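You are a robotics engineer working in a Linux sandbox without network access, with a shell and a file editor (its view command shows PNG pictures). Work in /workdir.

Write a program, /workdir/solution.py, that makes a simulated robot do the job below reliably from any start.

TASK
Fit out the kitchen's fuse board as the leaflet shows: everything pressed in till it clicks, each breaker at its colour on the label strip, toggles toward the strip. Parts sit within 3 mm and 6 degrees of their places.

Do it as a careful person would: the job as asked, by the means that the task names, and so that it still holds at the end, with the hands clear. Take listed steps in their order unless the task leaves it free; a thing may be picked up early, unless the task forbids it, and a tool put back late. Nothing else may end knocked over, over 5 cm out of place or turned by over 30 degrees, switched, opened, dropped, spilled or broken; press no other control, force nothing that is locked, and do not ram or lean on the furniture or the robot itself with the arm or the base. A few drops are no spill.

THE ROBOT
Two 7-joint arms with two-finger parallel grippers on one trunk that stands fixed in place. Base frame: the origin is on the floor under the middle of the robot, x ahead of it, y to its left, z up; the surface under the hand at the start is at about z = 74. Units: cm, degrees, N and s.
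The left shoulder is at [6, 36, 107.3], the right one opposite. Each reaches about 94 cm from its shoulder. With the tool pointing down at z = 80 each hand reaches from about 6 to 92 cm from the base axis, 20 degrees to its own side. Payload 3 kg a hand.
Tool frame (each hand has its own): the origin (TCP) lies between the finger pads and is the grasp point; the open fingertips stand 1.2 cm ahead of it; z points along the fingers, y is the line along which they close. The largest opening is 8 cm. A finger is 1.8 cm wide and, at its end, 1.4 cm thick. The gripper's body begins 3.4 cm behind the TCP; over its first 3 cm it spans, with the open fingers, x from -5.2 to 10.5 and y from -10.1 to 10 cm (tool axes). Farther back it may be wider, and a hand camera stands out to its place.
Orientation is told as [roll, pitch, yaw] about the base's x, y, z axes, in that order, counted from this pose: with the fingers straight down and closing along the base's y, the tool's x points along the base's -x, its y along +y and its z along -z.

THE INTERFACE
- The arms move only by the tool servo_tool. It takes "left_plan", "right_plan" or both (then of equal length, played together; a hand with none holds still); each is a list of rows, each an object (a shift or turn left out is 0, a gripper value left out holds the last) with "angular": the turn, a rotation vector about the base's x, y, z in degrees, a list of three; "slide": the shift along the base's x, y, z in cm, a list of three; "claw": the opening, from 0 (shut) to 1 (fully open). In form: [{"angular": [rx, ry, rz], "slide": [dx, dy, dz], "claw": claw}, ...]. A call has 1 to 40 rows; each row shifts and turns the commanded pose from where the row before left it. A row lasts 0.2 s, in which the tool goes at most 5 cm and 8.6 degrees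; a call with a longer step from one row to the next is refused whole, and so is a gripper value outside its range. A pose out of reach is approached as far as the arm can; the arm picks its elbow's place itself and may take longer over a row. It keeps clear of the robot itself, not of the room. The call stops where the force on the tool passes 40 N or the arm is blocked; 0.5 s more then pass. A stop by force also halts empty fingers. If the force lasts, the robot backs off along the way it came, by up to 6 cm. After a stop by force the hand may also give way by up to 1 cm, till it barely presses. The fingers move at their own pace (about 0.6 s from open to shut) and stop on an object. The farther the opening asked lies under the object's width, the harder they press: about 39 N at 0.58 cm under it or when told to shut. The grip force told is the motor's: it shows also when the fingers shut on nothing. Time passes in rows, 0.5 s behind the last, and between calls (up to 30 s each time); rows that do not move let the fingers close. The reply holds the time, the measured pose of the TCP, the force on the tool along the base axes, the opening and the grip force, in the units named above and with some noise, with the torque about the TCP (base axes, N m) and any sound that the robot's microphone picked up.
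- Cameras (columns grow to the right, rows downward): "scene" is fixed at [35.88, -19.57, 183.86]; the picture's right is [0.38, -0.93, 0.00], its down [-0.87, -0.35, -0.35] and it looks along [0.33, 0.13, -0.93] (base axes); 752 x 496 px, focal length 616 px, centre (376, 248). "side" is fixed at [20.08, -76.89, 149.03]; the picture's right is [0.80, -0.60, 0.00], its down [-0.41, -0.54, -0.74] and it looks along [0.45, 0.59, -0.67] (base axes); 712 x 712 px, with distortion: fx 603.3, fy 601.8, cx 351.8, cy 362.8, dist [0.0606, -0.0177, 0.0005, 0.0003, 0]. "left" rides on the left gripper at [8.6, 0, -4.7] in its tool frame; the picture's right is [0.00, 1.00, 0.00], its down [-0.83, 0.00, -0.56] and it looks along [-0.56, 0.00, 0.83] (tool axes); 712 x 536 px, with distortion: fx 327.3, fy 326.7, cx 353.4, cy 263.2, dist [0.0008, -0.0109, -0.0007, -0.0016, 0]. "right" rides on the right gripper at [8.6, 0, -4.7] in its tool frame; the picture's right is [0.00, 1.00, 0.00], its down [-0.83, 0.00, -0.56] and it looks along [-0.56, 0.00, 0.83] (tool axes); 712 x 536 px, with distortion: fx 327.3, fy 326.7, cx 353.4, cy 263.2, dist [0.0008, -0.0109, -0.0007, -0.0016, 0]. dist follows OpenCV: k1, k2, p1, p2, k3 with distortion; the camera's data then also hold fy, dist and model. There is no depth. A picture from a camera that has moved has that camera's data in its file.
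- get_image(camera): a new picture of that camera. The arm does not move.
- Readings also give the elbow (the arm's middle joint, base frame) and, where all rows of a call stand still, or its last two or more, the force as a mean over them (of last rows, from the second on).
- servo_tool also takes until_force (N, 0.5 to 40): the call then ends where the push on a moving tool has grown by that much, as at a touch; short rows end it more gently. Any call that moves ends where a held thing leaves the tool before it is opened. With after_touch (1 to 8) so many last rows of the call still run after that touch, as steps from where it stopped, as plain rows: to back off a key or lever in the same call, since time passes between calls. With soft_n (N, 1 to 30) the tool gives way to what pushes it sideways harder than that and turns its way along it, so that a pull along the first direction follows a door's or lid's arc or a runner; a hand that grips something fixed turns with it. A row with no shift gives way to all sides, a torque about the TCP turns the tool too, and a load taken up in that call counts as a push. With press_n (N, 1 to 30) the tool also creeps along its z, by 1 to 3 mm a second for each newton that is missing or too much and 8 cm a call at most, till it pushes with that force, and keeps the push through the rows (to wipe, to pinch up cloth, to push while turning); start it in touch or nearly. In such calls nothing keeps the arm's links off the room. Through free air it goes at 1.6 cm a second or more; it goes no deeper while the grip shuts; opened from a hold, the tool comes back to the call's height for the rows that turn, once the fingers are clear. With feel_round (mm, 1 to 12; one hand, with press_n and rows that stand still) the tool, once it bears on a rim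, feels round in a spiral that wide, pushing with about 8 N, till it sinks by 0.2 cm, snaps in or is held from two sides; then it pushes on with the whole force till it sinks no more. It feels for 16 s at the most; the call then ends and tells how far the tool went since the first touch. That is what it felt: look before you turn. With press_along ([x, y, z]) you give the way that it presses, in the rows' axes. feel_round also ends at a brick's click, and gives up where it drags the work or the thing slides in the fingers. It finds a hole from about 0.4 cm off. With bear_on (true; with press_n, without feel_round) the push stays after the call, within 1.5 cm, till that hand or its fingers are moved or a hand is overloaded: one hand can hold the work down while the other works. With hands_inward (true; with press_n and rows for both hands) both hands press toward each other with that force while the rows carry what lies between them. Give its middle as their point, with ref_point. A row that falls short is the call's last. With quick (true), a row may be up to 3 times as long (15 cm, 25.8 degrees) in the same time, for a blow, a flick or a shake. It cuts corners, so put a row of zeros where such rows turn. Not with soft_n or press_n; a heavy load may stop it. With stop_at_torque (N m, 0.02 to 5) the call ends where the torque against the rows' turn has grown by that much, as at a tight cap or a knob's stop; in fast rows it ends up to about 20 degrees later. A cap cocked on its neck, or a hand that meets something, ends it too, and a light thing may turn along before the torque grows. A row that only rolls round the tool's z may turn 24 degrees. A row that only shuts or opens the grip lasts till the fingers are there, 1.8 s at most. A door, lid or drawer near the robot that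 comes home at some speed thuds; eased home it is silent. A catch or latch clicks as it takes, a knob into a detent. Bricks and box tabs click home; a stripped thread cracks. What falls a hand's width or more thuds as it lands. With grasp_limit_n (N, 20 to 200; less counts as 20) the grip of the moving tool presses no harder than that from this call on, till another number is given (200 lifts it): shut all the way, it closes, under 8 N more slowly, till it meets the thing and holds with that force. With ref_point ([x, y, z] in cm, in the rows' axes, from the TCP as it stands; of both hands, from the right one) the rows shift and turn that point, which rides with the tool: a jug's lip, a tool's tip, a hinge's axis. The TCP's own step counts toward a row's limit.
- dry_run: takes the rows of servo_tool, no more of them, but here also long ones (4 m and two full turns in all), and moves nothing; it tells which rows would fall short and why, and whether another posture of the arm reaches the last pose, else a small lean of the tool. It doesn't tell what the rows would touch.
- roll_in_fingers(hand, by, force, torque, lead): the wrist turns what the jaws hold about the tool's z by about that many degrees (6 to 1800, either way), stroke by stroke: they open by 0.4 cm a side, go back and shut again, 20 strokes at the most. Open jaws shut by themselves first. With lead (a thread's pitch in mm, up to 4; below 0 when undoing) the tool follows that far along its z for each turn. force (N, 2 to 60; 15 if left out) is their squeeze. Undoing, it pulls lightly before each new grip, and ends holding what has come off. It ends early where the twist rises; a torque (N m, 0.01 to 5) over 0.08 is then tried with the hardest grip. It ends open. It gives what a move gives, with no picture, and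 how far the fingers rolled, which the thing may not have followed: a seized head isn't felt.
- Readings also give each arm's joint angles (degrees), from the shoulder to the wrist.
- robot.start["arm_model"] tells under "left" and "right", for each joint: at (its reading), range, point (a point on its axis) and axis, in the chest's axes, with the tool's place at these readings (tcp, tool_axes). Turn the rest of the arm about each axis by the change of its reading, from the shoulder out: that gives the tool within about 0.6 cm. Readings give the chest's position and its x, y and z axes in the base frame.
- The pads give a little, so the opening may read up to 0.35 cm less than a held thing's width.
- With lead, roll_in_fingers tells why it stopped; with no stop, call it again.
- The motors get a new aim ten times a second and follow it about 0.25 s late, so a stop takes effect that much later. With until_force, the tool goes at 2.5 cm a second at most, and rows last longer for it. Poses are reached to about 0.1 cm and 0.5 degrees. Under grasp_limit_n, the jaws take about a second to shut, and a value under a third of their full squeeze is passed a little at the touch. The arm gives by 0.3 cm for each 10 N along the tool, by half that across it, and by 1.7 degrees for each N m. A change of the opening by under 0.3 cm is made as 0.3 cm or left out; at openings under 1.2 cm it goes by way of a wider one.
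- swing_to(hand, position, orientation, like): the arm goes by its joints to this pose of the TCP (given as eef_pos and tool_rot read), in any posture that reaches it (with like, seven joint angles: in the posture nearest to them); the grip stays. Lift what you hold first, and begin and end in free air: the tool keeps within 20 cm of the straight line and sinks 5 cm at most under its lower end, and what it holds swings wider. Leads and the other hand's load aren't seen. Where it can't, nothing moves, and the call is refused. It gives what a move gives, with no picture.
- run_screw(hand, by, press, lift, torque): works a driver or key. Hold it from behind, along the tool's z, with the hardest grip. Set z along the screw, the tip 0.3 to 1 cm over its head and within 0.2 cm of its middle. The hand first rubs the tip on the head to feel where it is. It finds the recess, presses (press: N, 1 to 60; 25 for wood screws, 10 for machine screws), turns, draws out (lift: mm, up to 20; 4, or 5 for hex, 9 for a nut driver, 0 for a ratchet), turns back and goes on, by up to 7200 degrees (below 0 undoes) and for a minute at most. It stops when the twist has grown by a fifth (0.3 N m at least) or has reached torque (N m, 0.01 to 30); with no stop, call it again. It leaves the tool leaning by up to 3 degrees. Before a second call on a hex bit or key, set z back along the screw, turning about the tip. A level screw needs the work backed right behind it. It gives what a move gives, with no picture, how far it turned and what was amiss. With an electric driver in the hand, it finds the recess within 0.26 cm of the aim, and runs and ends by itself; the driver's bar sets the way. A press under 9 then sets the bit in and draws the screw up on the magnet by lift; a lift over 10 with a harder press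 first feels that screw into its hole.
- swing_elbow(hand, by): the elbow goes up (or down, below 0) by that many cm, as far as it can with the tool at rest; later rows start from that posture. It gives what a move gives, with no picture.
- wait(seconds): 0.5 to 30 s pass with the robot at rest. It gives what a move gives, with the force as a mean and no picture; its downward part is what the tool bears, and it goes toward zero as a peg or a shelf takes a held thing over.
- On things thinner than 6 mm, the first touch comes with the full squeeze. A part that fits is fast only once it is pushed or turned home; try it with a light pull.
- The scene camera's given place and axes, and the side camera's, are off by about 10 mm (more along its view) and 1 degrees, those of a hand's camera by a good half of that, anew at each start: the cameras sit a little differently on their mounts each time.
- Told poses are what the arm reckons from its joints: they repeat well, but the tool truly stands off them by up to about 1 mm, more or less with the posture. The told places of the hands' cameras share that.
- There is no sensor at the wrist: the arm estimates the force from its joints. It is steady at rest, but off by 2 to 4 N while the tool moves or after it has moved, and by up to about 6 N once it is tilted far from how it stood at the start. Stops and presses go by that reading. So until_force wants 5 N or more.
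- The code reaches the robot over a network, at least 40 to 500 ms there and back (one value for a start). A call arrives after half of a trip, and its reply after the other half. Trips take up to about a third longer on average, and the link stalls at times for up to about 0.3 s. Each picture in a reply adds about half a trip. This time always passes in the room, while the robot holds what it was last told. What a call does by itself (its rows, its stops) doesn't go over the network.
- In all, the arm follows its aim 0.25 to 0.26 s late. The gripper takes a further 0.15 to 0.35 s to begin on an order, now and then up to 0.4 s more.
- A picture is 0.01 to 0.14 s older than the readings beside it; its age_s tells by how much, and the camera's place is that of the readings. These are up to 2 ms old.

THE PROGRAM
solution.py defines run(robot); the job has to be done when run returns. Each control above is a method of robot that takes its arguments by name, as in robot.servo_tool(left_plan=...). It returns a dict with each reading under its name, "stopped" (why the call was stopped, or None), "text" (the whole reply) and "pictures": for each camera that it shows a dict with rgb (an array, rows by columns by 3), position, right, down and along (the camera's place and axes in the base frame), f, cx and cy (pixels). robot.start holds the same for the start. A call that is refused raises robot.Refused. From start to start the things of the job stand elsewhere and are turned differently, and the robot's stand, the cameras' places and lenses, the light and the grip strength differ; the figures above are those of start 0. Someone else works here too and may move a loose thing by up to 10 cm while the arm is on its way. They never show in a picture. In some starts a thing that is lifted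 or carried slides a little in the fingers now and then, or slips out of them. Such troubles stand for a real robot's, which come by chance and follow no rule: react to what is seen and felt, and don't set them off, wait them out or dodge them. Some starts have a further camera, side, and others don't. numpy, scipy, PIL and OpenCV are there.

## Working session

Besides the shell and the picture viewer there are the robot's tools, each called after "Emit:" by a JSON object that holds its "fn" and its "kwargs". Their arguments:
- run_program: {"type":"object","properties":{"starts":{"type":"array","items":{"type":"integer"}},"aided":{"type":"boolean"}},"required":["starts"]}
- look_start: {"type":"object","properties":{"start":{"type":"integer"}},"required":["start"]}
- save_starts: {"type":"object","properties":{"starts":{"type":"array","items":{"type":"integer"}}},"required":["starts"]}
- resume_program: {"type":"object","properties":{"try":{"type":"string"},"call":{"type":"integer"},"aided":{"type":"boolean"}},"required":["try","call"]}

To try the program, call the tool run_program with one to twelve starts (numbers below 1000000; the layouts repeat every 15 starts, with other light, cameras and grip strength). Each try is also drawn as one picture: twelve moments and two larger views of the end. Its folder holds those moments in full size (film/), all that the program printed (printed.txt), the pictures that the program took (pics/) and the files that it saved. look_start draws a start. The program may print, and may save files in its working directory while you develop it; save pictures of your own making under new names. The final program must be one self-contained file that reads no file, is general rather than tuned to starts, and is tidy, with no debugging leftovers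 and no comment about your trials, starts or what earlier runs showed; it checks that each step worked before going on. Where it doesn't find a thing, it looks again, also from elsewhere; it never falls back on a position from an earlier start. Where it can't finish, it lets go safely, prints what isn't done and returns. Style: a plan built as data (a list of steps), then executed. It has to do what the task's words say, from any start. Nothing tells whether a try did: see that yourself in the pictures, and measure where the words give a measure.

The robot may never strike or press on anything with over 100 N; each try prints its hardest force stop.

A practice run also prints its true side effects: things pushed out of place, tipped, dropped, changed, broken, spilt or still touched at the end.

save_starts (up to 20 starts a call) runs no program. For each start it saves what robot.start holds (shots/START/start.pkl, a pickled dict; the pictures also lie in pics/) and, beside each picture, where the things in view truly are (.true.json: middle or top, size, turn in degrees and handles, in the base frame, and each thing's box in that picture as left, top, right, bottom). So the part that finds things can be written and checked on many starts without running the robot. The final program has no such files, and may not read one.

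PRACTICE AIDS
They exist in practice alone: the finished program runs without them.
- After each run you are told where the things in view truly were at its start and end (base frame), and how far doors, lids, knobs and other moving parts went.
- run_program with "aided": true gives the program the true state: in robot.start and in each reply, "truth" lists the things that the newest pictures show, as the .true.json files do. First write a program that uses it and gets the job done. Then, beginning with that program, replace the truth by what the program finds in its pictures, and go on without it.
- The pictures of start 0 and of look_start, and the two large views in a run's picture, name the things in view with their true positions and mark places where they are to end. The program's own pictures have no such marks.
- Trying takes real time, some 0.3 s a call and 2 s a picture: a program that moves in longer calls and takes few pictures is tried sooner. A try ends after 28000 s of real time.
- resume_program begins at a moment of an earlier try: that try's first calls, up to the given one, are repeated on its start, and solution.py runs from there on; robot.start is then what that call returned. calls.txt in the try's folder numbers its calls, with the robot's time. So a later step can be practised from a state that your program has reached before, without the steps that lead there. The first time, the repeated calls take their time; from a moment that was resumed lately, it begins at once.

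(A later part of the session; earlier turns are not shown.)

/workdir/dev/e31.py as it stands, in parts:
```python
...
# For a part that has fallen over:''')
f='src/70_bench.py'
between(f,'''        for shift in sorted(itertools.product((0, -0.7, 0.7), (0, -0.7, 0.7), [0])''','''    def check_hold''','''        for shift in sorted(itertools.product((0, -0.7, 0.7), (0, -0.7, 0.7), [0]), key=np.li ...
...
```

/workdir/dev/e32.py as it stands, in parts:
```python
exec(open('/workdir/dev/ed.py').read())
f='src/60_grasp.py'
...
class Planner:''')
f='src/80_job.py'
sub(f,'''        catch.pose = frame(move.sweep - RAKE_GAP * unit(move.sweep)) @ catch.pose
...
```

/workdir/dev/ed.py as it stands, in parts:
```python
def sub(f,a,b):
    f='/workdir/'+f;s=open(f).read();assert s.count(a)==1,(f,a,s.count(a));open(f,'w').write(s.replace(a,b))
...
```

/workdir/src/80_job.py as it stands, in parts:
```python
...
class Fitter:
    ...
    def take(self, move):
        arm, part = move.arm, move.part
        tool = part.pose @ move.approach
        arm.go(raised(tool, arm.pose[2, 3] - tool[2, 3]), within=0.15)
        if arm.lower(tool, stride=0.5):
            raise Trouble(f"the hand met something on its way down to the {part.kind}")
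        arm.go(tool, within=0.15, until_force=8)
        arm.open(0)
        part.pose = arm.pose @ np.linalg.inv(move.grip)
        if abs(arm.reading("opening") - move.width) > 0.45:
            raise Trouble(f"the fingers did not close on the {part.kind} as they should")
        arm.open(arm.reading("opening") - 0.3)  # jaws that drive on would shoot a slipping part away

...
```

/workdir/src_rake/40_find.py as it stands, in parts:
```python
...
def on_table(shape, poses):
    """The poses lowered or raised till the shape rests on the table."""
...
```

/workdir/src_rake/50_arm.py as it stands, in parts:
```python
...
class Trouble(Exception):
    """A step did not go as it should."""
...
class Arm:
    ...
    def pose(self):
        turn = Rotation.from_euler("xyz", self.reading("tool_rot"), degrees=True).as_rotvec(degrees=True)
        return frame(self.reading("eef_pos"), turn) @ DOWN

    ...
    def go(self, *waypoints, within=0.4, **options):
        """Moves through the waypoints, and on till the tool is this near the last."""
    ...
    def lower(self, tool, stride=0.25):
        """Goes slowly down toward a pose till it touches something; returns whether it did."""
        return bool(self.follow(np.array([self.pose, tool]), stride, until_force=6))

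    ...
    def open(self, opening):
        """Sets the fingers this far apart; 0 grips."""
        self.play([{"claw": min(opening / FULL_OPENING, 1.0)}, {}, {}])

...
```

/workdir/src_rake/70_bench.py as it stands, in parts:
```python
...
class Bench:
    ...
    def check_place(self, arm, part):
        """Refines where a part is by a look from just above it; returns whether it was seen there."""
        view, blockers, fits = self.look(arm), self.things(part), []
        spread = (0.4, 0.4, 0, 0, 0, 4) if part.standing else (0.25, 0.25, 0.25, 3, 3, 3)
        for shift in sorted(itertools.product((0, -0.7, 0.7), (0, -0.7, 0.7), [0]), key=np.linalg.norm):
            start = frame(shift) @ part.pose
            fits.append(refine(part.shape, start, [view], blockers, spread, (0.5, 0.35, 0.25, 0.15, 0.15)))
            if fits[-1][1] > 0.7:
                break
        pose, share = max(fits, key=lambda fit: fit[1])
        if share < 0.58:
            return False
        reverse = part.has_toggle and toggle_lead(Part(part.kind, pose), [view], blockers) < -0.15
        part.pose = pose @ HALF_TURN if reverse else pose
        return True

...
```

```bash
cd /workdir && cat src/30_view.py src/40_find.py
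```

```text
# ---------------------------------------------------------------- pictures


class View:
    """One picture with its camera; `own` are the solids of the hand that took it."""

    def __init__(self, camera, picture, own=NOTHING):
        self.camera, self.own = camera, own
        self.rgb = picture["rgb"]
        self.smooth = cv2.GaussianBlur(self.rgb.astype(np.float32) / 255, (0, 0), 0.8)
        self.size = np.array(self.rgb.shape[1::-1])
        axes = np.array([picture["right"], picture["down"], picture["along"]]).T
        self.pose = self.told = frame(picture["position"], Rotation.from_matrix(axes).as_rotvec(degrees=True))
        self.focal = np.array([picture["f"], picture.get("fy", picture["f"])], float)
        self.centre = np.array([picture["cx"], picture["cy"]], float)
        self.distortion = np.array(picture.get("dist", np.zeros(5)), float)

    @property
    def eye(self):
        return self.pose[:3, 3]

    def correct(self, mount_error):
        self.pose = self.told @ frame(mount_error[:3], mount_error[3:])

    def project(self, points):
        local = (points - self.eye) @ self.pose[:3, :3]
        depth = np.maximum(local[..., 2], 1e-3)
        x, y = np.clip(local[..., 0] / depth, -1.6, 1.6), np.clip(local[..., 1] / depth, -1.6, 1.6)
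        k1, k2, p1, p2, k3 = self.distortion
        r = x * x + y * y
        gain = 1 + r * (k1 + r * (k2 + r * k3)) + 2 * (p1 * y + p2 * x)
        return np.stack([x * gain + p2 * r, y * gain + p1 * r], -1) * self.focal + self.centre

    def rays(self, pixels):
        lens = np.array([[self.focal[0], 0, self.centre[0]], [0, self.focal[1], self.centre[1]], [0, 0, 1]])
        plane = cv2.undistortPoints(np.asarray(pixels, float).reshape(-1, 1, 2), lens, self.distortion)[:, 0]
        return unit(np.c_[plane, np.ones(len(plane))] @ self.pose[:3, :3].T)

    def inside(self, pixels, border=0):
        return ((pixels >= border) & (pixels <= self.size - 1 - border)).all(-1)

    def sees(self, points, blockers=NOTHING):
        seen = self.inside(self.project(points), 4)
        seen[seen] = ~(self.own + blockers).hides(self.eye, points[seen])
        return seen

    def sample(self, pixels, image=None):
        """Interpolated values at a two-dimensional array of pixels."""
        return cv2.remap(self.smooth if image is None else image, pixels.astype(np.float32), None,
                         cv2.INTER_LINEAR, borderMode=cv2.BORDER_REPLICATE)

    def edges_near(self, shape, pose, blockers, reach):
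        """Seeks each visible outline sample's edge within `reach` cm across the outline.

        Returns the samples' points, the pixels found, their normals and the edges' strengths."""
        points = apply(pose, shape.outline[:, 0])
        tangents, facings = shape.outline[:, 1] @ pose[:3, :3].T, shape.outline[:, 2:] @ pose[:3, :3].T
        keep = ((facings * (self.eye - points)[:, None]).sum(2) >= 0).all(1)
        keep[keep] = self.sees(points[keep], blockers + shape.core.at(pose))
        keep &= np.linalg.norm(np.cross(tangents, unit(points - self.eye)), axis=1) > 0.35
        if not keep.any():
            return np.zeros((0, 3)), np.zeros((0, 2)), np.zeros((0, 2)), np.zeros(0)
        points = points[keep]
        pixels = self.project(points)
        along = unit(self.project(points + 0.01 * tangents[keep]) - pixels)
        across = along[:, ::-1] * (-1, 1)
        radius = np.clip(reach * self.focal[0] / np.linalg.norm(points - self.eye, axis=1), 2, 30)[:, None]
        steps = np.arange(-np.ceil(radius.max()) - 1.5, np.ceil(radius.max()) + 1.6, 0.5)
        track = pixels[:, None] + steps[:, None] * across[:, None]
        profile = sum(self.sample(track + k * along[:, None]) for k in (-1.5, 0, 1.5)) / 3
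        slope = np.linalg.norm(profile[:, 4:] - profile[:, :-4], axis=2) / 2
        before, peak, after, steps = slope[:, :-2], slope[:, 1:-1], slope[:, 2:], steps[3:-3]
        merit = peak * (peak >= before) * (peak > after) * np.exp(-(steps / radius) ** 2) * (abs(steps) <= radius)
        best = np.arange(len(points)), merit.argmax(1)
        bend = np.minimum(before[best] - 2 * peak[best] + after[best], -1e-9)
        shift = steps[best[1]] + np.clip(0.25 * (before[best] - after[best]) / bend, -0.5, 0.5)
        return points, pixels + shift[:, None] * across, across, peak[best] * (merit[best] > 0)


def solve(errors, values, spread, weights=1.0, tolerance=np.inf):
    """Robust Gauss-Newton steps for values that are expected within `spread` of zero."""
    for _ in range(3):
        error = errors(values)
        slopes = np.stack([(errors(values + 1e-3 * step) - error) * 1e3 for step in np.diag(spread)], 1)
        weighted = slopes.T * (weights / (1 + (error / tolerance) ** 2))
        values = values - spread * np.linalg.solve(weighted @ slopes + np.eye(len(values)),
                                                   weighted @ error + values / spread)
    return values


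def fit_outline(shape, views, arrange, spread, reaches, blockers=NOTHING, values=None):
    """Adjusts values till the shape's outline lies on the pictures' edges.

    arrange(values) returns the shape's pose. Also returns the share of the outline that found its edge."""
    spread = np.array(spread, float)
    values = np.zeros(len(spread)) if values is None else values
    for reach in reaches:
        pose = arrange(values)
        found = [view.edges_near(shape, pose, blockers, reach) for view in views]
        strength = np.concatenate([edges[3] for edges in found])
        if len(strength) < 8:
            return values, 0.0
        local = [apply(np.linalg.inv(pose), edges[0]) for edges in found]
        scale = np.concatenate([view.focal[0] / np.linalg.norm(edges[0] - view.eye, axis=1)
                                for view, edges in zip(views, found)])

        def errors(trial):
            moved = arrange(trial)
            return np.concatenate([((view.project(apply(moved, points)) - edges[1]) * edges[2]).sum(1)
                                   for view, points, edges in zip(views, local, found)])

        tolerance = np.maximum(0.5, reach * scale / 4)
        weights = np.clip(strength / 0.04, 0, 1) ** 2 / (2 * tolerance) ** 2
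        values = solve(errors, values, spread, weights, tolerance)
    return values, float(np.mean((abs(errors(values)) < np.maximum(1.0, 0.06 * scale)) & (strength > 0.01)))


def ground_grid(x_range, y_range, z, cell):
    x, y = np.meshgrid(np.arange(*x_range, cell), np.arange(*y_range, cell), indexing="ij")
    return np.stack([x, y, np.full(x.shape, z)], -1)


def match_board(view):
    """Where the pale tray with its rail and holes best matches a picture from afar, or None."""
    x, y, _ = ground_grid((-13.5, 13.6), (-19.5, 19.6), 0, 0.5).transpose(2, 0, 1)
    look = 1.0 * ((abs(x) < 11) & (abs(y) < 17)) - 0.3 * ((abs(x - RAIL_X) < 1.75) & (abs(y) < 15))
    look -= 1.5 * (np.hypot(x - HOLE_X, (y + 5) % 10 - 5) < 1.1) * (abs(y) < 12)
    look = ndimage.gaussian_filter(look, 1.0).astype(np.float32)
    pale = np.log(view.smooth + 0.02) @ np.float32([-0.5, 0, 1.5])
    best, pose = 0.6, None
    for yaw in range(-45, 46, 3):
        grid = apply(flat(70, 0, yaw), ground_grid((-60, 60), (-70, 70), 2.5, 0.5))
        score = cv2.matchTemplate(view.sample(view.project(grid), pale), look, cv2.TM_CCOEFF_NORMED)
        i, j = np.unravel_index(score.argmax(), score.shape)
        if score[i, j] > best:
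            best, pose = score[i, j], flat(*grid[i + x.shape[0] // 2, j + x.shape[1] // 2, :2], yaw)
    return pose


def sight_board(view, guess, within):
    """The board's pose in this picture's camera frame, sought up to `within` cm from a guess, or None."""
    if view.sees(apply(guess, BOARD.outline[:, 0])).mean() < 0.6:
        return None
    steps = 1.2 * np.arange(-round(within / 1.2), round(within / 1.2) + 1)
    for shift in sorted(itertools.product(steps, steps, (0, -1.5, 1.5)), key=np.linalg.norm):
        start = frame(view.pose[:3, :3] @ shift) @ guess
        values, share = fit_outline(BOARD, [view], lambda v: nudged(start, v), [1.0] * 6,
                                    (1.0, 0.8, 0.6, 0.45, 0.3, 0.2, 0.15, 0.15))
        if share > 0.87:
            return np.linalg.inv(view.pose) @ nudged(start, values)
    return None


def calibrate(sightings):
    """The board's pose and each camera's mounting error that explain the board as each view saw it."""
    board = flat(*np.median([(*pose[:2, 3], yaw_of(pose)) for pose in
                             (view.told @ seen for view, seen in sightings.items())], axis=0))
    cameras = sorted({view.camera for view in sightings})
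    marks = np.array([(x, y, FLOOR) for x in (-8, 8) for y in (-10, 10)])

    def errors(values):
        points, mounts = apply(nudged(board, (*values[:2], 0, 0, 0, values[2])), marks), values[3:].reshape(-1, 2, 3)
        return np.ravel([apply(np.linalg.inv(view.told @ frame(*mounts[cameras.index(view.camera)])), points)
                         - apply(seen, marks) for view, seen in sightings.items()]) / 0.1

    spread = np.array([3, 3, 3] + [0.5, 0.5, 1.0, 0.6, 0.6, 0.6] * len(cameras))
    values = solve(errors, np.zeros(len(spread)), spread)
    values = solve(errors, values, spread, tolerance=1.5)
    return nudged(board, (*values[:2], 0, 0, 0, values[2])), dict(zip(cameras, values[3:].reshape(-1, 6)))
# ---------------------------------------------------------- finding things

# Material, then mean and spread of (redness, yellowness, lightness) as logarithms relative to the tray's floor.
COLOURS = (("grey", (0.06, 0.09, -0.7), (0.04, 0.05, 0.2)), ("grey", (0, -0.01, -0.2), (0.025, 0.04, 0.25)),
           ("black", (0.06, 0.07, -1.5), (0.06, 0.08, 0.25)), ("black", (0, -0.03, -1.1), (0.03, 0.04, 0.2)),
           ("red", (0.85, 0.5, -0.35), (0.2, 0.13, 0.3)), ("orange", (0.5, 0.95, -0.3), (0.08, 0.22, 0.3)),
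           ("green", (-0.5, 0.2, -0.8), (0.18, 0.14, 0.35)), ("blue", (-0.22, -0.52, -0.8), (0.1, 0.18, 0.35)),
           ("blue", (-0.03, -0.25, -1.2), (0.07, 0.09, 0.35)),
           ("purple", (0.3, -0.38, -0.55), (0.08, 0.1, 0.35)), ("brass", (0.1, 0.8, -0.7), (0.2, 0.25, 0.4)))
# The turns from upright at which each sort of part can lie on a level surface.
RESTS = {"grommet": [(0, turn, 0) for turn in (0, 53, 90, 180)],
         "bar": [(0, turn, 0) for turn in (0, 90, -90, 180)],
         "module": [(0, 0, 0), (90, 0, 0), (-90, 0, 0), (0, 90, 0), (0, -90, 0), (0, 180, 0)]}
HALF_TURN = frame(turn=(0, 0, 180))
# The first steps of a search, as shift and turn, for a part that lies level and for one that may lean.
LEVEL_SPREAD, FREE_SPREAD = np.array([(0.6, 0.6, 0, 0, 0, 10), (0.6, 0.6, 0.3, 10, 10, 10)])


@dataclass(eq=False)
class Part:
    kind: str
    pose: np.ndarray
    quality: float = 1.0

    @property
    def shape(self):
        return SHAPES[self.kind]

    @property
    def sort(self):
        return self.kind.split()[-1]

    @property
    def solids(self):
        return self.shape.solids.at(self.pose)

    @property
    def centre(self):
        return apply(self.pose, self.shape.centre)

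    @property
    def has_toggle(self):
        return self.sort == "module" and self.kind != "white module"

    @property
    def standing(self):
        """Upright on the table."""
        return self.pose[2, 2] > 0.995 and abs(self.pose[2, 3] - TABLE_Z) < 0.25


def solids_of(parts):
    return sum((part.solids for part in parts), NOTHING)


def hues(rgb, white):
    red, green, blue = np.moveaxis(np.log(rgb / white + 0.03), -1, 0)
    return np.stack([red - green, (red + green) / 2 - blue, np.maximum(np.maximum(red, green), blue)], -1)


def learn_palette(views, board):
    """One camera's colours of the tray's floor and of the table around it."""
    def typical(local):
        points = apply(board, local.reshape(-1, 3))
        seen = [view.project(points)[view.sees(points, BOARD.solids.at(board))] for view in views]
        colours = [view.sample(pixels[None])[0] for view, pixels in zip(views, seen) if len(pixels)]
        return np.median(np.concatenate(colours), 0)

    return typical(ground_grid((0, 7), (-14, 14), FLOOR + 0.05, 0.5)), typical(ground_grid((-17, 15), (-45, 45), 0, 1))


def material_chances(rgb, palette):
    """For each material, how likely each colour is to be of it."""
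    white, table = palette
    colour = hues(rgb, white).astype(np.float32)
    chances = np.zeros((len(MATERIALS),) + colour.shape[:-1], np.float32)
    for name, mean, spread in COLOURS + (("wood", hues(table, white) + (0.01, 0.02, -0.1), (0.04, 0.06, 0.28)),):
        distance = (((colour - np.float32(mean)) / np.float32(spread)) ** 2) @ np.ones(3, np.float32)
        chances[MATERIALS.index(name)] += (1 + distance / 6) ** -4.5 / np.prod(spread)
    return chances / (chances.sum(0) + 0.2)


def edge_field(rgb):
    """How near each pixel is to an edge, as a complex number whose angle is twice that of the edge's normal."""
    across, down = (cv2.Sobel(np.log(rgb.mean(2) + 0.03), -1, *order) * 625 for order in ((1, 0), (0, 1)))
    doubled = (across + 1j * down) ** 2
    edges = (cv2.Canny(np.int16(across), np.int16(down), 60, 120, L2gradient=True) > 0) * doubled / (abs(doubled) + 1e4)
    return np.complex64(sum(1.25 * blur * ndimage.gaussian_filter(edges, blur) for blur in (1.2, 3)))


class Evidence:
    """A picture's materials and edges through an ideal lens, and what the things found so far explain of them."""

    def __init__(self, view, palette):
        self.view, self.eye = view, view.eye
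        self.width, self.height = view.size // 2
        lens = np.diag([*view.focal / 2, 1])
        lens[:2, 2] = view.centre / 2
        self.focal = lens[0, 0]
        self.matrix = lens @ np.linalg.inv(view.pose)[:3]
        v, u = np.indices((self.height, self.width))
        self.rays = (np.stack([u, v, np.ones_like(u)], -1) @ np.linalg.inv(self.matrix[:, :3]).T).astype(np.float32)
        rgb = view.sample(view.project(self.eye + self.rays))
        self.chances, self.edges = material_chances(rgb, palette), edge_field(rgb)
        self.explained = self.chances[WOOD].copy()
        self.depth = np.full(u.shape, 1e3, np.float32)
        self.depth[[0, -1]] = self.depth[:, [0, -1]] = 0
        self.explain(view.own)

    def explain(self, solids, materials=None):
        """Draws known solids in. Without materials, they account for whatever is seen there."""
        for i in range(len(solids.mid)):
            corners = solids[[i]].corners() @ self.matrix[:, :3].T + self.matrix[:, 3]
            if corners[:, 2].max() < 1:
                continue
            pixels = corners[:, :2] / corners[:, 2:] if corners[:, 2].min() > 0.1 else np.diag(self.view.size)
            (u0, v0), (u1, v1) = np.clip([pixels.min(0), pixels.max(0) + 2], 0, 1e4).astype(int)
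            patch = np.s_[v0:v1, u0:u1]
            depth = solids[[i]].entry(self.eye, self.rays[patch].reshape(-1, 3)).reshape(self.depth[patch].shape)
            nearer = depth < self.depth[patch]
            self.depth[patch][nearer] = depth[nearer]
            if materials is None:
                self.explained[patch][nearer], self.edges[patch][nearer] = 1, 0
            else:
                self.explained[patch][nearer] = self.chances[materials[i]][patch][nearer]

    def locate(self, projected):
        """Flat pixel indices of points given as (u * depth, v * depth, depth), and whether they show."""
        depth = np.maximum(projected[2], 0.01)
        u = np.clip(projected[0] / depth + 0.5, 0, self.width - 1).astype(np.int32)
        v = np.clip(projected[1] / depth + 0.5, 0, self.height - 1).astype(np.int32)
        index = v * self.width + u
        return index, (depth < self.depth.take(index) + 0.3) & (depth > 1)

    def gain(self, index, materials):
        return self.chances.take(index + materials * self.depth.size) - self.explained.take(index)

    def weigh(self, points):
        """Flat pixel indices of points, and how much this picture counts there."""
        projected = np.float32(self.matrix[:, :3]) @ np.float32(points.T) + np.float32(self.matrix[:, 3:])
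        index, shows = self.locate(projected)
        return index, shows * np.minimum(1, self.focal / np.maximum(projected[2], 1) / 6) ** 2


def agreement(shape, poses, evidence, every=1):
    """For each pose, how much better the pictures' colours and edges are explained with the shape there."""
    points, normals = np.float32(shape.skin[::every].transpose(1, 2, 0))
    creases, tangents, *faces = np.float32(shape.creases.transpose(1, 2, 0))
    sums, sizes = np.zeros((2, len(poses))), 1e-3
    for seen in evidence:
        turns, shifts = np.split(np.float32(seen.matrix @ poses).transpose(1, 0, 2), [3], 2)
        toward = np.einsum("nij,ni->nj", poses[:, :3, :3], seen.eye - poses[:, :3, 3]) - shape.centre
        toward = np.float32(unit(toward) * min(1, seen.focal / np.linalg.norm(toward[0]) / 6) ** 2)
        index, shows = seen.locate(turns @ points + shifts)
        colours = np.maximum(toward @ normals, 0), shows, seen.gain(index, shape.skin_materials[::every])
        projected, onward = turns @ creases + shifts, turns @ tangents
        index, shows = seen.locate(projected)
        right, down = onward[:2] * projected[2] - projected[:2] * onward[2]
        doubled = (down + 1j * right) ** 2
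        facing = (np.maximum(*(toward @ face for face in faces)) > 0) * np.linalg.norm(toward[0])
        edges = facing, shows, (seen.edges.take(index) * doubled).real / (abs(doubled) + 1)
        sums += np.array([(facing * shows * gain).sum(1) for facing, shows, gain in (colours, edges)])
        sizes += np.array([(facing * (0.2 + 0.8 * shows)).sum(1) for facing, shows, _ in (colours, edges)])
    return np.dot((1, 0.7), sums / sizes)


def votes(evidence, points, value):
    """The pictures' weighted mean of value(picture, pixel indices) at each of a grid of points."""
    total, weights = 0.0, 0.15
    for seen in evidence:
        index, weight = seen.weigh(points.reshape(-1, 3))
        total, weights = total + weight * value(seen, index), weights + weight
    return (total / weights).reshape(points.shape[:-1])


def on_table(shape, poses):
    """The poses lowered or raised till the shape rests on the table."""
    lying = abs(poses[:, 2, :3]) * shape.solids.half[:, None]
    drop = np.where(shape.solids.round[:, None], np.hypot(lying[..., 0], lying[..., 1]) + lying[..., 2], lying.sum(2))
    rested = poses.copy()
    rested[:, 2, 3] = TABLE_Z - (shape.solids.mid @ poses[:, 2, :3].T - drop).min(0)
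    return rested


def come_to_rest(shape, pose):
    """Where a part ends when it is let go on the table with a slight lean."""
    up = pose[:3, abs(pose[2, :3]).argmax()]
    lean = np.cross(up * np.sign(up[2]), UP)
    turn = unit(lean) * np.degrees(np.arcsin(np.linalg.norm(lean)))
    return on_table(shape, nudged(pose, (0, 0, 0, *turn), apply(pose, shape.centre))[None])[0]


class Relief:
    """The height of whatever a part could lie on, over a grid on the table."""

    def __init__(self, grid, solids):
        self.corner, self.cell = grid[0, 0, :2], 0.25
        fine = ground_grid(*zip(self.corner, grid[-1, -1, :2]), TABLE_Z, self.cell)
        sky, depth = fine.mean((0, 1)) + 1e4 * UP, 1.0
        for i in range(len(solids)):
            depth = np.minimum(depth, solids[[i]].entry(sky, fine.reshape(-1, 3) - sky))
        self.heights = sky[2] - 1e4 * depth.reshape(fine.shape[:2])

    def under(self, points):
        cells = (points[..., :2] - self.corner) / self.cell + 0.5
        cells = np.clip(cells, 0, np.array(self.heights.shape) - 1).astype(int)
        return self.heights[cells[..., 0], cells[..., 1]]

    def lay(self, shape, poses):
        """The poses lowered or raised till the shape touches what is under it."""
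        points = shape.hull @ poses[:, :3, :3].transpose(0, 2, 1) + poses[:, None, :3, 3]
        return raised(poses, (self.under(points) - points[..., 2]).max(1, keepdims=True))


def climb(shape, poses, evidence, spread, rng, rounds=6, keep=20, relief=None):
    """Random hill climbing from the best of many poses; returns the poses reached, best first."""
    poses = poses[np.argsort(-agreement(shape, poses, evidence, 2))[:keep]]
    for size in np.geomspace(1, 0.2, rounds):
        changes = rng.normal(size=(len(poses), 24, 6)) * spread * size * (np.arange(24) > 0)[:, None]
        centres = poses[:, :3, :3] @ shape.centre + poses[:, :3, 3]
        trials = nudged(poses[:, None], changes, centres[:, None]).reshape(-1, 4, 4)
        trials = relief.lay(shape, trials) if relief else trials
        merit = agreement(shape, trials, evidence).reshape(len(poses), -1)
        best = trials[24 * np.arange(len(poses)) + merit.argmax(1)]
        poses = best[np.argsort(-merit.max(1))][:max(4, len(poses) * 3 // 4)]
    return poses


def refine(shape, pose, views, blockers, spread, reaches=(0.5, 0.3, 0.2, 0.15)):
    """The pose fitted to the pictures' edges, and the share of the outline that was found."""
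    pivot, spread = apply(pose, shape.centre), np.maximum(spread, 1e-4)
    values, share = fit_outline(shape, views, lambda v: nudged(pose, v, pivot), spread, reaches, blockers)
    return nudged(pose, values, pivot), share


class Table:
    """The part of the table's top that holds these points, as a solid and as a grid."""

    def __init__(self, points):
        (x, y), (length, width), yaw = cv2.minAreaRect(np.float32(points[:, :2]))
        self.top = Solids.of([(-length / 2, length / 2, -width / 2, width / 2, -3, 0)]).at(flat(x, y, yaw))
        self.grid = ground_grid(*np.c_[points.min(0), points.max(0)][:2], TABLE_Z, 0.5)

    def margin(self, points):
        """How far each point lies inside the edge."""
        return (self.top.half[0] - abs((points - self.top.mid[0]) @ self.top.axes[0]))[..., :2].min(-1)


def find_table(evidence, board):
    x, y = board[:2, 3]
    grid = ground_grid((x - 35, x + 28), (y - 64, y + 64), TABLE_Z, 0.5)
    wood = votes(evidence, grid, lambda seen, index: seen.chances[WOOD].take(index)) > 0.5
    return Table(grid[ndimage.binary_opening(wood, np.ones((9, 9)))])


def find_leaflet(evidence, board, rng):
    """The solids of the leaflet that leans behind the board, and of its foot."""
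    changes = rng.uniform((8, -30, 0, 0, 0, -40), (35, 30, 0, 0, 0, 40), (4000, 6))
    pose = climb(LEAFLET, nudged(board, changes) @ LEAFLET_LEAN, evidence, (2, 2, 0, 0, 0, 4), rng)[0]
    views = [seen.view for seen in evidence]
    pose, _ = refine(LEAFLET, pose, views, NOTHING, (1, 1, 0.1, 0.5, 0.5, 2), (2, 1.5, 1, 0.6, 0.4))
    if agreement(LEAFLET, pose[None], evidence)[0] < 0.3:
        return NOTHING
    return LEAFLET.solids.at(pose) + LEAFLET_FOOT.at(flat(*pose[:2, 3], yaw_of(pose)))


def toggle_lead(part, views, blockers):
    """Above 0 if a module's toggle looks to be where its pose has it, below 0 if at the other end."""
    toggle, merits = part.shape.solids[-1], []
    marks = toggle.mid + np.outer(np.linspace(-0.6, 0.6, 5), toggle.half * (0, 1, 0))
    dark = MATERIALS[part.shape.materials[-1]] == "black"
    clear = [view for view in views
             if view.sees(apply(part.pose, np.r_[marks, marks * (-1, 1, 1)]), blockers + part.solids[:2]).all()]
    for pose in (part.pose, part.pose @ HALF_TURN):
        edges = [view.edges_near(part.shape, pose, blockers, 0.1) for view in views]
        strength = np.concatenate([found[3][apply(np.linalg.inv(pose), found[0])[:, 2] > 6.65] for found in edges])
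        shade = sum(np.log(view.sample(view.project(apply(pose, marks))[None]).mean() + 0.03) for view in clear)
        merits.append(np.minimum(strength / 0.03, 1).sum() / (len(strength) + 5) - 0.1 * dark * shade)
    return merits[0] - merits[1]


def settle(part, evidence, blockers, spread):
    """The part fitted to the edges, turned the way round that the pictures show, and rated."""
    views = [seen.view for seen in evidence]
    if not views:
        return Part(part.kind, part.pose, 0.0)
    pose, _ = refine(part.shape, part.pose, views, blockers, spread)
    reverse = toggle_lead(Part(part.kind, pose), views, blockers) < 0 if part.has_toggle else pose[0, 0] < 0
    pose, share = refine(part.shape, pose @ HALF_TURN if reverse else pose, views, blockers, spread, (0.2, 0.15))
    merits = {kind: agreement(shape, pose[None], evidence)[0] for kind, shape in SHAPES.items()
              if np.allclose(shape.solids.half[0], part.shape.solids.half[0])}
    other_colour = max(merits.values()) > merits[part.kind] + 0.02
    taken = blockers.contains(apply(pose, [part.shape.centre]))[0]
    return Part(part.kind, pose, 0.0 if other_colour or taken else share * merits[part.kind])


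def best_views(evidence, point, count=5):
    worth = [seen.weigh(point + 1.5 * CORNERS)[1].mean() for seen in evidence]
    return [evidence[i] for i in np.argsort(worth)[::-1][:count] if worth[i] > 0]


def likely_places(kind, evidence, points, count):
    """The points, out of layers of a grid, where a kind's own colour stands out most and is not yet explained."""
    heat = votes(evidence, points, lambda seen, index: seen.gain(index, SHAPES[kind].materials[0]))
    heat = ndimage.gaussian_filter(heat, (0, 1, 1)) - ndimage.gaussian_filter(heat.clip(0), (0, 8, 8))
    places = []
    while len(places) < count and heat.max() > 0.05:
        places.append(points.reshape(-1, 3)[heat.argmax()])
        heat[np.linalg.norm(points - places[-1], axis=-1) < 4] = 0
    return places


def poses_near(shape, place, rest, rng, lean=0):
    """Random poses of a shape, lying at or near a rest, with its anchor near a place."""
    leans, yaws = rng.normal(size=(800, 3)) * lean, rng.uniform(-180, 180, (800, 1)) * UP
    poses = frame(turn=leans) @ frame(turn=yaws) @ frame(turn=rest)
    poses[:, :3, 3] = place + rng.normal(size=(800, 3)) * 0.7 - poses[:, :3, :3] @ shape.anchor
    return poses


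def fit_standing(kind, place, evidence, blockers, rng):
    """The best match near a place for a part that stands on the table."""
    shape, near = SHAPES[kind], best_views(evidence, place)
    poses = climb(shape, on_table(shape, poses_near(shape, place, (0, 0, 0), rng)), near, LEVEL_SPREAD, rng, 5, 8)
    return settle(Part(kind, poses[0]), near, blockers, LEVEL_SPREAD / 2)


def fit_anyhow(kind, place, evidence, blockers, rng, relief):
    """The best match near a place for a part that may have fallen over, or else may lean on something."""
    shape, near, fits = SHAPES[kind], best_views(evidence, place), []
    for rest, leaning in itertools.product(RESTS[kind.split()[-1]], (False, True)):
        spread = FREE_SPREAD if leaning else LEVEL_SPREAD
        poses = relief.lay(shape, poses_near(shape, place, rest, rng, 25 * leaning))
        poses = climb(shape, poses, near, spread, rng, 6 + 3 * leaning, 8, relief)
        part = settle(Part(kind, poses[0]), near, blockers, spread / 2)
        fits.append((part.quality * (1 - 0.15 * leaning), part))
    return max(fits, key=lambda fit: fit[0])[1]


def comb_board(kind, board, evidence, blockers, rng, relief):
    """The best match anywhere on the board, where a grey part shows little but its edges."""
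    shape, near, starts = SHAPES[kind], best_views(evidence, board[:3, 3], 8), []
    for rest, x, y in itertools.product(RESTS[kind.split()[-1]], range(-9, 10, 3), range(-15, 16, 3)):
        poses = relief.lay(shape, poses_near(shape, apply(board, (x, y, 0)), rest, rng, 15))
        starts.append(poses[agreement(shape, poses, near, 8).argmax()])
    pose = climb(shape, np.array(starts), near, FREE_SPREAD, rng, 12, 150)[0]
    return settle(Part(kind, pose), best_views(evidence, pose[:3, 3]), blockers, FREE_SPREAD / 2)


def read_strip(evidence, board):
    """The colours on the label strip from left to right, each with the middle of its place; [] if unreadable."""
    places = PITCH * (7.5 - np.arange(16))
    points = apply(board, [[(STRIP_X, y + shift, RIM + 0.1) for shift in (-0.4, 0, 0.4)] for y in places])
    colours = list(MODULE_UNITS)
    chances = [votes(evidence, points, lambda seen, index: seen.chances[material].take(index)).mean(1)
               for material in (SHAPES[f"{colour} module"].materials[0] for colour in colours)]
    seen, labels = [colours[i] for i in np.argmax(chances, 0)], []
    while seen:
        colour, units, first = seen[0], MODULE_UNITS[seen[0]], 16 - len(seen)
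        if seen[:units] != [colour] * units:
            return []
        labels.append((colour, places[first:first + units].mean()))
        seen = seen[units:]
    return labels
```

```bash
cd /workdir && export OMP_NUM_THREADS=1 && cp -r src src_027 && python3 - <<'E'
exec(open('dev/ed.py').read())
sub('src/40_find.py','''    @property
    def standing(self):
        """Upright on the table."""
''','''    @property
    def level(self):
        """Flat on the table, on any of its sides."""
        return abs(self.pose[2, :3]).max() > 0.995 and abs(on_table(self.shape, self.pose[None]) - self.pose).max() < 0.25

    @property
    def standing(self):
        """Upright on the table."""
''')
sub('src/40_find.py','''        return abs(self.pose[2, :3]).max() > 0.995 and abs(on_table(self.shape, self.pose[None]) - self.pose).max() < 0.25
''','''        drop = self.pose[2, 3] - on_table(self.shape, self.pose[None])[0, 2, 3]
        return abs(self.pose[2, :3]).max() > 0.995 and abs(drop) < 0.25
''')
sub('src/70_bench.py','if part.standing else (0.25, 0.25, 0.25, 3, 3, 3)','if part.level else (0.25, 0.25, 0.25, 3, 3, 3)')
sub('src/80_job.py','''        if arm.lower(tool, stride=0.5):
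            raise Trouble(f"the hand met something on its way down to the {part.kind}")
        arm.go(tool, within=0.15, until_force=8)
''','''        if not arm.lower(tool, stride=0.5):
            arm.go(tool, within=0.15, until_force=8)
        elif arm.pose[2, 3] - tool[2, 3] > 0.35:
            raise Trouble(f"the hand met something on its way down to the {part.kind}")
''')
E
./build.sh; grep -c "hold" runs/027_start9*/log.txt; grep -h "PRESS" runs/027_start*/log.txt | grep -c "click False"; grep -h "PRESS" runs/027_start*/log.txt | grep "click False" | cut -c1-200; grep -c FEEL runs/027_start*/log.txt; cat dev/t_slips.py | head -30
```

```text
1893 lines dev
runs/027_start90/log.txt:45
runs/027_start91/log.txt:44
runs/027_start92/log.txt:46
runs/027_start93/log.txt:51
0
runs/027_start85/log.txt:2
runs/027_start89/log.txt:2
runs/027_start90/log.txt:0
runs/027_start91/log.txt:2
runs/027_start92/log.txt:1
runs/027_start93/log.txt:0
import glob,re,sys
for f in sorted(f for a in sys.argv[1:] for f in glob.glob('/workdir/runs/%s*/log.txt'%a)):
    L=open(f).read().split('\n');n=sum(l.startswith('MOVE') for l in L);print(f[14:-8],n,'moves')
    for i,l in enumerate(L):
        if 'left the tool' in l:
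            mv=next(x for x in L[i::-1] if x.startswith('MOVE'));m=re.search(r': (\w+) ([\w ]+?) \[\s*([-\d.]+)\s+([-\d.]+).*w([\d.]+)/',mv)
            nx=next((x for x in L[i:] if x.startswith(('parts','MOVE'))),'');ins=[x for x in L[i:L.index(nx,i)] if 'INSPECT' in x and 'None' not in x.split('->')[1][:6]]
            print('   ',m.group(2),'w'+m.group(5),'from',m.group(3),m.group(4),'row',re.search(r'row (\d+)',l[l.index('stopped'):]).group(1),'of',re.search(r' n(\d+)',l).group(1),'at',re.search(r'\[[^]]*\]',l).group(0),'thud'*('thud' in l),'->',re.sub(r'\s+',' ',ins[-1].split('->')[1].split('q0')[0]) if ins else re.search(r'missing \[[^]]*\]',nx+'missing []').group(0))
```

Emit:
{"fn": "run_program", "kwargs": {"starts": [94,95,96,97,98,99], "aided": true}}

```text
start 94: the program ran to its end; ended at 1718 s after 765 calls; force stops 0; side effects: none; picture: runs/028_start94/film.png
truly, at the start (base frame, cm): cable grommet middle [77.5, 28.3, 74.8], turned -97.0 degrees; cable grommet middle [72.8, -62.0, 74.8], turned -92.0 degrees; cable grommet middle [91.8, -56.7, 74.8], turned -118.0 degrees; green earth bar middle [88.4, -40.0, 75.2], turned -72.0 degrees; blue neutral bar middle [82.3, 8.8, 75.2], turned -76.0 degrees; blue neutral bar middle [85.1, 22.7, 75.2], turned -65.0 degrees; red main switch middle [74.3, 7.4, 77.6], turned -85.0 degrees; black trip switch middle [63.9, 6.5, 77.6], turned -114.0 degrees; purple breaker middle [59.4, -46.2, 77.6], turned -77.0 degrees; blue breaker middle [60.6, 17.9, 77.6], turned -86.0 degrees; orange breaker middle [76.0, -48.0, 77.6], turned -112.0 degrees; green breaker middle [71.1, 20.9, 77.6], turned -87.0 degrees; white blank middle [59.7, 27.2, 77.3], turned -76.0 degrees; black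 trip switch middle [75.6, -37.8, 77.6], turned -82.0 degrees; purple breaker middle [63.2, 13.1, 77.6], turned -94.0 degrees; purple breaker middle [59.0, -53.5, 77.6], turned -95.0 degrees
truly, at the end (base frame, cm): cable grommet middle [83.2, -7.0, 75.7], turned 11.0 degrees; cable grommet middle [83.2, -17.0, 75.7], turned 140.0 degrees; cable grommet middle [83.2, -27.0, 75.7], turned 127.0 degrees; green earth bar middle [78.6, -7.0, 76.8], turned -90.0 degrees; blue neutral bar middle [78.6, -27.0, 76.8], turned -90.0 degrees; blue neutral bar middle [78.6, -17.0, 76.8], turned -90.0 degrees; red main switch middle [71.5, -4.4, 79.4], turned -90.0 degrees; black trip switch middle [71.5, -8.0, 79.4], turned -90.0 degrees; purple breaker middle [71.5, -23.3, 79.4], turned -90.0 degrees; blue breaker middle [71.5, -12.5, 79.4], turned -90.0 degrees; orange breaker middle [71.5, -14.3, 79.4], turned -90.0 degrees; green breaker middle [71.5, -28.7, 79.4], turned -90.0 degrees; white blank middle [71.5, -30.5, 79.1], turned -90.0 degrees; black trip switch middle [71.5, -20.6, 79.4], turned -90.0 degrees; purple breaker middle [71.5, -25.1, 79.4], turned -90.0 degrees; purple breaker middle [71.5, -10.7, 79.4], turned -90.0 degrees
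left hole: the part left the fingers; looking again.
middle hole: the grommet is not where it was seen; looking again.
All parts clicked home.
real 2188 s, 765 calls, 435 MB

start 95: the program ran to its end; ended at 1192 s after 629 calls; force stops 0; side effects: none; picture: runs/028_start95/film.png
truly, at the start (base frame, cm): cable grommet middle [74.5, 25.5, 74.8], turned -90.0 degrees; cable grommet middle [65.1, -58.3, 74.8], turned -86.0 degrees; cable grommet middle [93.1, -47.9, 74.8], turned -96.0 degrees; green earth bar middle [89.1, -33.1, 75.2], turned -77.0 degrees; blue neutral bar middle [91.0, 11.3, 75.2], turned -70.0 degrees; blue neutral bar middle [83.9, 21.3, 75.2], turned -69.0 degrees; red main switch middle [77.3, 4.8, 77.6], turned -83.0 degrees; black trip switch middle [63.1, 4.2, 77.6], turned -65.0 degrees; purple breaker middle [61.6, -47.6, 77.6], turned -80.0 degrees; blue breaker middle [61.1, 17.0, 77.6], turned -86.0 degrees; orange breaker middle [74.0, -44.7, 77.6], turned -94.0 degrees; green breaker middle [72.1, 21.4, 77.6], turned -89.0 degrees; white blank middle [73.6, 31.2, 77.3], turned -117.0 degrees; black trip switch middle [73.2, -39.0, 77.6], turned -110.0 degrees; purple breaker middle [64.7, 12.0, 77.6], turned -107.0 degrees; purple breaker middle [62.8, -52.8, 77.6], turned -74.0 degrees
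truly, at the end (base frame, cm): cable grommet middle [83.2, -17.0, 75.7], turned 180.0 degrees; cable grommet middle [83.2, -7.0, 75.7], turned -147.0 degrees; cable grommet middle [83.2, -27.0, 75.7], turned -172.0 degrees; green earth bar middle [78.6, -7.0, 76.8], turned -90.0 degrees; blue neutral bar middle [78.6, -27.0, 76.8], turned -90.0 degrees; blue neutral bar middle [78.6, -17.0, 76.8], turned -90.0 degrees; red main switch middle [71.5, -4.4, 79.4], turned -90.0 degrees; black trip switch middle [71.5, -20.6, 79.4], turned -90.0 degrees; purple breaker middle [71.5, -10.7, 79.4], turned -90.0 degrees; blue breaker middle [71.5, -12.5, 79.4], turned -91.0 degrees; orange breaker middle [71.5, -14.3, 79.4], turned -90.0 degrees; green breaker middle [71.5, -28.7, 79.4], turned -90.0 degrees; white blank middle [71.5, -30.5, 79.1], turned -90.0 degrees; black trip switch middle [71.5, -8.0, 79.4], turned -90.0 degrees; purple breaker middle [71.5, -25.1, 79.4], turned -90.0 degrees; purple breaker middle [71.5, -23.3, 79.4], turned -90.0 degrees
All parts clicked home.
real 1559 s, 629 calls, 435 MB

start 96: the program ran to its end; ended at 1070 s after 599 calls; force stops 0; side effects: none; picture: runs/028_start96/film.png
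truly, at the start (base frame, cm): cable grommet middle [86.2, 26.2, 74.8], turned -91.0 degrees; cable grommet middle [60.0, -62.7, 74.8], turned -118.0 degrees; cable grommet middle [92.5, -46.9, 74.8], turned -94.0 degrees; green earth bar middle [87.2, -42.2, 75.2], turned -99.0 degrees; blue neutral bar middle [78.0, 11.8, 75.2], turned -114.0 degrees; blue neutral bar middle [91.0, 17.8, 75.2], turned -100.0 degrees; red main switch middle [78.6, 2.6, 77.6], turned -98.0 degrees; black trip switch middle [60.2, 6.2, 77.6], turned -92.0 degrees; purple breaker middle [64.2, -46.4, 77.6], turned -94.0 degrees; blue breaker middle [59.3, 20.1, 77.6], turned -89.0 degrees; orange breaker middle [74.4, -47.1, 77.6], turned -106.0 degrees; green breaker middle [77.1, 18.9, 77.6], turned -82.0 degrees; white blank middle [64.8, 26.2, 77.3], turned -98.0 degrees; black trip switch middle [78.7, -40.3, 77.6], turned -70.0 degrees; purple breaker middle [59.1, 15.4, 77.6], turned -97.0 degrees; purple breaker middle [64.1, -55.3, 77.6], turned -90.0 degrees
truly, at the end (base frame, cm): cable grommet middle [83.2, -17.0, 75.7], turned -92.0 degrees; cable grommet middle [83.2, -7.0, 75.7], turned 105.0 degrees; cable grommet middle [83.2, -27.0, 75.7], turned -151.0 degrees; green earth bar middle [78.6, -7.0, 76.8], turned -90.0 degrees; blue neutral bar middle [78.6, -17.0, 76.8], turned -90.0 degrees; blue neutral bar middle [78.6, -27.0, 76.8], turned -90.0 degrees; red main switch middle [71.5, -4.4, 79.4], turned -90.0 degrees; black trip switch middle [71.5, -8.0, 79.4], turned -90.0 degrees; purple breaker middle [71.5, -10.7, 79.4], turned -90.0 degrees; blue breaker middle [71.5, -12.5, 79.4], turned -90.0 degrees; orange breaker middle [71.5, -14.3, 79.4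], turned -90.0 degrees; green breaker middle [71.5, -28.7, 79.4], turned -90.0 degrees; white blank middle [71.5, -30.5, 79.1], turned -90.0 degrees; black trip switch middle [71.5, -20.6, 79.4], turned -90.0 degrees; purple breaker middle [71.5, -23.3, 79.4], turned -90.0 degrees; purple breaker middle [71.5, -25.1, 79.4], turned -90.0 degrees
All parts clicked home.
real 1457 s, 599 calls, 435 MB

start 97: the program ran to its end; ended at 1537 s after 717 calls; force stops 1, the hardest at 44 N; side effects: none; picture: runs/028_start97/film.png
truly, at the start (base frame, cm): cable grommet middle [82.2, 29.5, 74.8], turned -94.0 degrees; cable grommet middle [65.3, -63.9, 74.8], turned -126.0 degrees; cable grommet middle [89.3, -56.7, 74.8], turned -85.0 degrees; green earth bar middle [86.0, -47.2, 75.2], turned -69.0 degrees; blue neutral bar middle [87.0, 8.9, 75.2], turned -60.0 degrees; blue neutral bar middle [86.7, 24.2, 75.2], turned -95.0 degrees; red main switch middle [75.7, 6.5, 77.6], turned -70.0 degrees; black trip switch middle [59.8, 6.2, 77.6], turned -102.0 degrees; purple breaker middle [59.1, -48.1, 77.6], turned -96.0 degrees; blue breaker middle [64.6, 19.5, 77.6], turned -66.0 degrees; orange breaker middle [71.3, -46.7, 77.6], turned -81.0 degrees; green breaker middle [79.1, 20.7, 77.6], turned -94.0 degrees; white blank middle [62.6, 26.9, 77.3], turned -83.0 degrees; black trip switch middle [76.8, -41.4, 77.6], turned -88.0 degrees; purple breaker middle [59.2, 11.6, 77.6], turned -94.0 degrees; purple breaker middle [64.2, -53.8, 77.6], turned -93.0 degrees
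truly, at the end (base frame, cm): cable grommet middle [83.2, -27.0, 75.7], turned -55.0 degrees; cable grommet middle [83.2, -7.0, 75.7], turned -165.0 degrees; cable grommet middle [83.2, -17.0, 75.7], turned -71.0 degrees; green earth bar middle [78.6, -7.0, 76.8], turned -90.0 degrees; blue neutral bar middle [78.6, -27.0, 76.8], turned -90.0 degrees; blue neutral bar middle [78.6, -17.0, 76.8], turned -90.0 degrees; red main switch middle [71.5, -4.4, 79.4], turned -90.0 degrees; black trip switch middle [71.5, -8.0, 79.4], turned -90.0 degrees; purple breaker middle [71.5, -10.7, 79.4], turned -90.0 degrees; blue breaker middle [71.5, -12.5, 79.4], turned -90.0 degrees; orange breaker middle [71.5, -14.3, 79.4], turned -90.0 degrees; green breaker middle [71.5, -28.7, 79.4], turned -90.0 degrees; white blank middle [71.5, -30.5, 79.1], turned -90.0 degrees; black trip switch middle [71.5, -20.6, 79.4], turned -90.0 degrees; purple breaker middle [71.5, -23.3, 79.4], turned -90.0 degrees; purple breaker middle [71.5, -25.1, 79.4], turned -90.0 degrees
label 3 of the strip: the part left the fingers; looking again.
label 10 of the strip: the part left the fingers; looking again.
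All parts clicked home.
real 1924 s, 717 calls, 436 MB

start 98: the program ran to its end; ended at 2051 s after 972 calls; force stops 0; side effects: none; picture: runs/028_start98/film.png
truly, at the start (base frame, cm): cable grommet middle [72.7, 29.7, 74.8], turned -82.0 degrees; cable grommet middle [60.3, -59.3, 74.8], turned -51.0 degrees; cable grommet middle [93.6, -43.2, 74.8], turned -85.0 degrees; green earth bar middle [86.3, -46.9, 75.2], turned -73.0 degrees; blue neutral bar middle [82.0, 6.7, 75.2], turned -77.0 degrees; blue neutral bar middle [83.4, 23.6, 75.2], turned -115.0 degrees; red main switch middle [74.8, 3.1, 77.6], turned -86.0 degrees; black trip switch middle [60.2, 1.7, 77.6], turned -101.0 degrees; purple breaker middle [62.6, -49.7, 77.6], turned -89.0 degrees; blue breaker middle [63.8, 19.8, 77.6], turned -94.0 degrees; orange breaker middle [76.5, -48.5, 77.6], turned -72.0 degrees; green breaker middle [69.8, 8.3, 77.6], turned -98.0 degrees; white blank middle [65.4, 26.6, 77.3], turned -70.0 degrees; black trip switch middle [73.6, -41.4, 77.6], turned -101.0 degrees; purple breaker middle [61.7, 15.7, 77.6], turned -98.0 degrees; purple breaker middle [72.0, -60.0, 77.6], turned -62.0 degrees
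truly, at the end (base frame, cm): cable grommet middle [83.2, -17.0, 75.7], turned 26.0 degrees; cable grommet middle [83.2, -7.0, 75.7], turned -113.0 degrees; cable grommet middle [83.2, -27.0, 75.7], turned 159.0 degrees; green earth bar middle [78.6, -7.0, 76.8], turned -90.0 degrees; blue neutral bar middle [78.6, -17.0, 76.8], turned -90.0 degrees; blue neutral bar middle [78.6, -27.0, 76.8], turned 90.0 degrees; red main switch middle [71.5, -4.4, 79.4], turned -90.0 degrees; black trip switch middle [71.5, -20.6, 79.4], turned -90.0 degrees; purple breaker middle [71.5, -10.7, 79.4], turned -90.0 degrees; blue breaker middle [71.5, -12.5, 79.4], turned -90.0 degrees; orange breaker middle [71.5, -14.3, 79.4], turned -90.0 degrees; green breaker middle [71.5, -28.7, 79.4], turned -90.0 degrees; white blank middle [71.5, -30.5, 79.1], turned -90.0 degrees; black trip switch middle [71.5, -8.0, 79.4], turned -90.0 degrees; purple breaker middle [71.5, -25.1, 79.4], turned -90.0 degrees; purple breaker middle [71.5, -23.3, 79.4], turned -90.0 degrees
middle hole: the part left the fingers; looking again.
middle hole: the fingers did not close on the grommet as they should; looking again.
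middle rib: the part left the fingers; looking again.
label 5 of the strip: the part left the fingers; looking again.
label 9 of the strip: the part left the fingers; looking again.
All parts clicked home.
real 2563 s, 972 calls, 436 MB

start 99: the program ran to its end; ended at 1210 s after 691 calls; force stops 0; side effects: none; picture: runs/028_start99/film.png
truly, at the start (base frame, cm): cable grommet middle [70.4, 12.0, 74.8], turned -87.0 degrees; cable grommet middle [68.3, -59.8, 74.8], turned -73.0 degrees; cable grommet middle [81.5, -55.5, 74.8], turned -62.0 degrees; green earth bar middle [93.1, -43.8, 75.2], turned -93.0 degrees; blue neutral bar middle [85.9, 5.6, 75.2], turned -64.0 degrees; blue neutral bar middle [92.5, 20.5, 75.2], turned -74.0 degrees; red main switch middle [72.6, 4.4, 77.6], turned -112.0 degrees; black trip switch middle [61.7, 2.1, 77.6], turned -90.0 degrees; purple breaker middle [61.0, -46.0, 77.6], turned -91.0 degrees; blue breaker middle [62.9, 19.3, 77.6], turned -117.0 degrees; orange breaker middle [61.4, -35.3, 77.6], turned -117.0 degrees; green breaker middle [73.2, 17.8, 77.6], turned -74.0 degrees; white blank middle [62.8, 29.0, 77.3], turned -63.0 degrees; black trip switch middle [78.0, -42.0, 77.6], turned -101.0 degrees; purple breaker middle [59.0, 11.9, 77.6], turned -85.0 degrees; purple breaker middle [62.3, -54.1, 77.6], turned -71.0 degrees
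truly, at the end (base frame, cm): cable grommet middle [83.2, -27.0, 75.7], turned -90.0 degrees; cable grommet middle [83.2, -7.0, 75.7], turned -156.0 degrees; cable grommet middle [83.2, -17.0, 75.7], turned -6.0 degrees; green earth bar middle [78.6, -7.0, 76.8], turned -90.0 degrees; blue neutral bar middle [78.6, -27.0, 76.8], turned -90.0 degrees; blue neutral bar middle [78.6, -17.0, 76.8], turned -90.0 degrees; red main switch middle [71.5, -4.4, 79.4], turned -90.0 degrees; black trip switch middle [71.5, -8.0, 79.4], turned -90.0 degrees; purple breaker middle [71.5, -23.3, 79.4], turned -90.0 degrees; blue breaker middle [71.5, -12.5, 79.4], turned -90.0 degrees; orange breaker middle [71.5, -14.3, 79.4], turned -90.0 degrees; green breaker middle [71.5, -28.7, 79.4], turned -90.0 degrees; white blank middle [71.5, -30.5, 79.1], turned -90.0 degrees; black trip switch middle [71.5, -20.6, 79.4], turned -90.0 degrees; purple breaker middle [71.5, -10.7, 79.4], turned -90.0 degrees; purple breaker middle [71.5, -25.1, 79.4], turned -90.0 degrees
label 2 of the strip: the part left the fingers; looking again.
All parts clicked home.
real 1555 s, 691 calls, 439 MB
```

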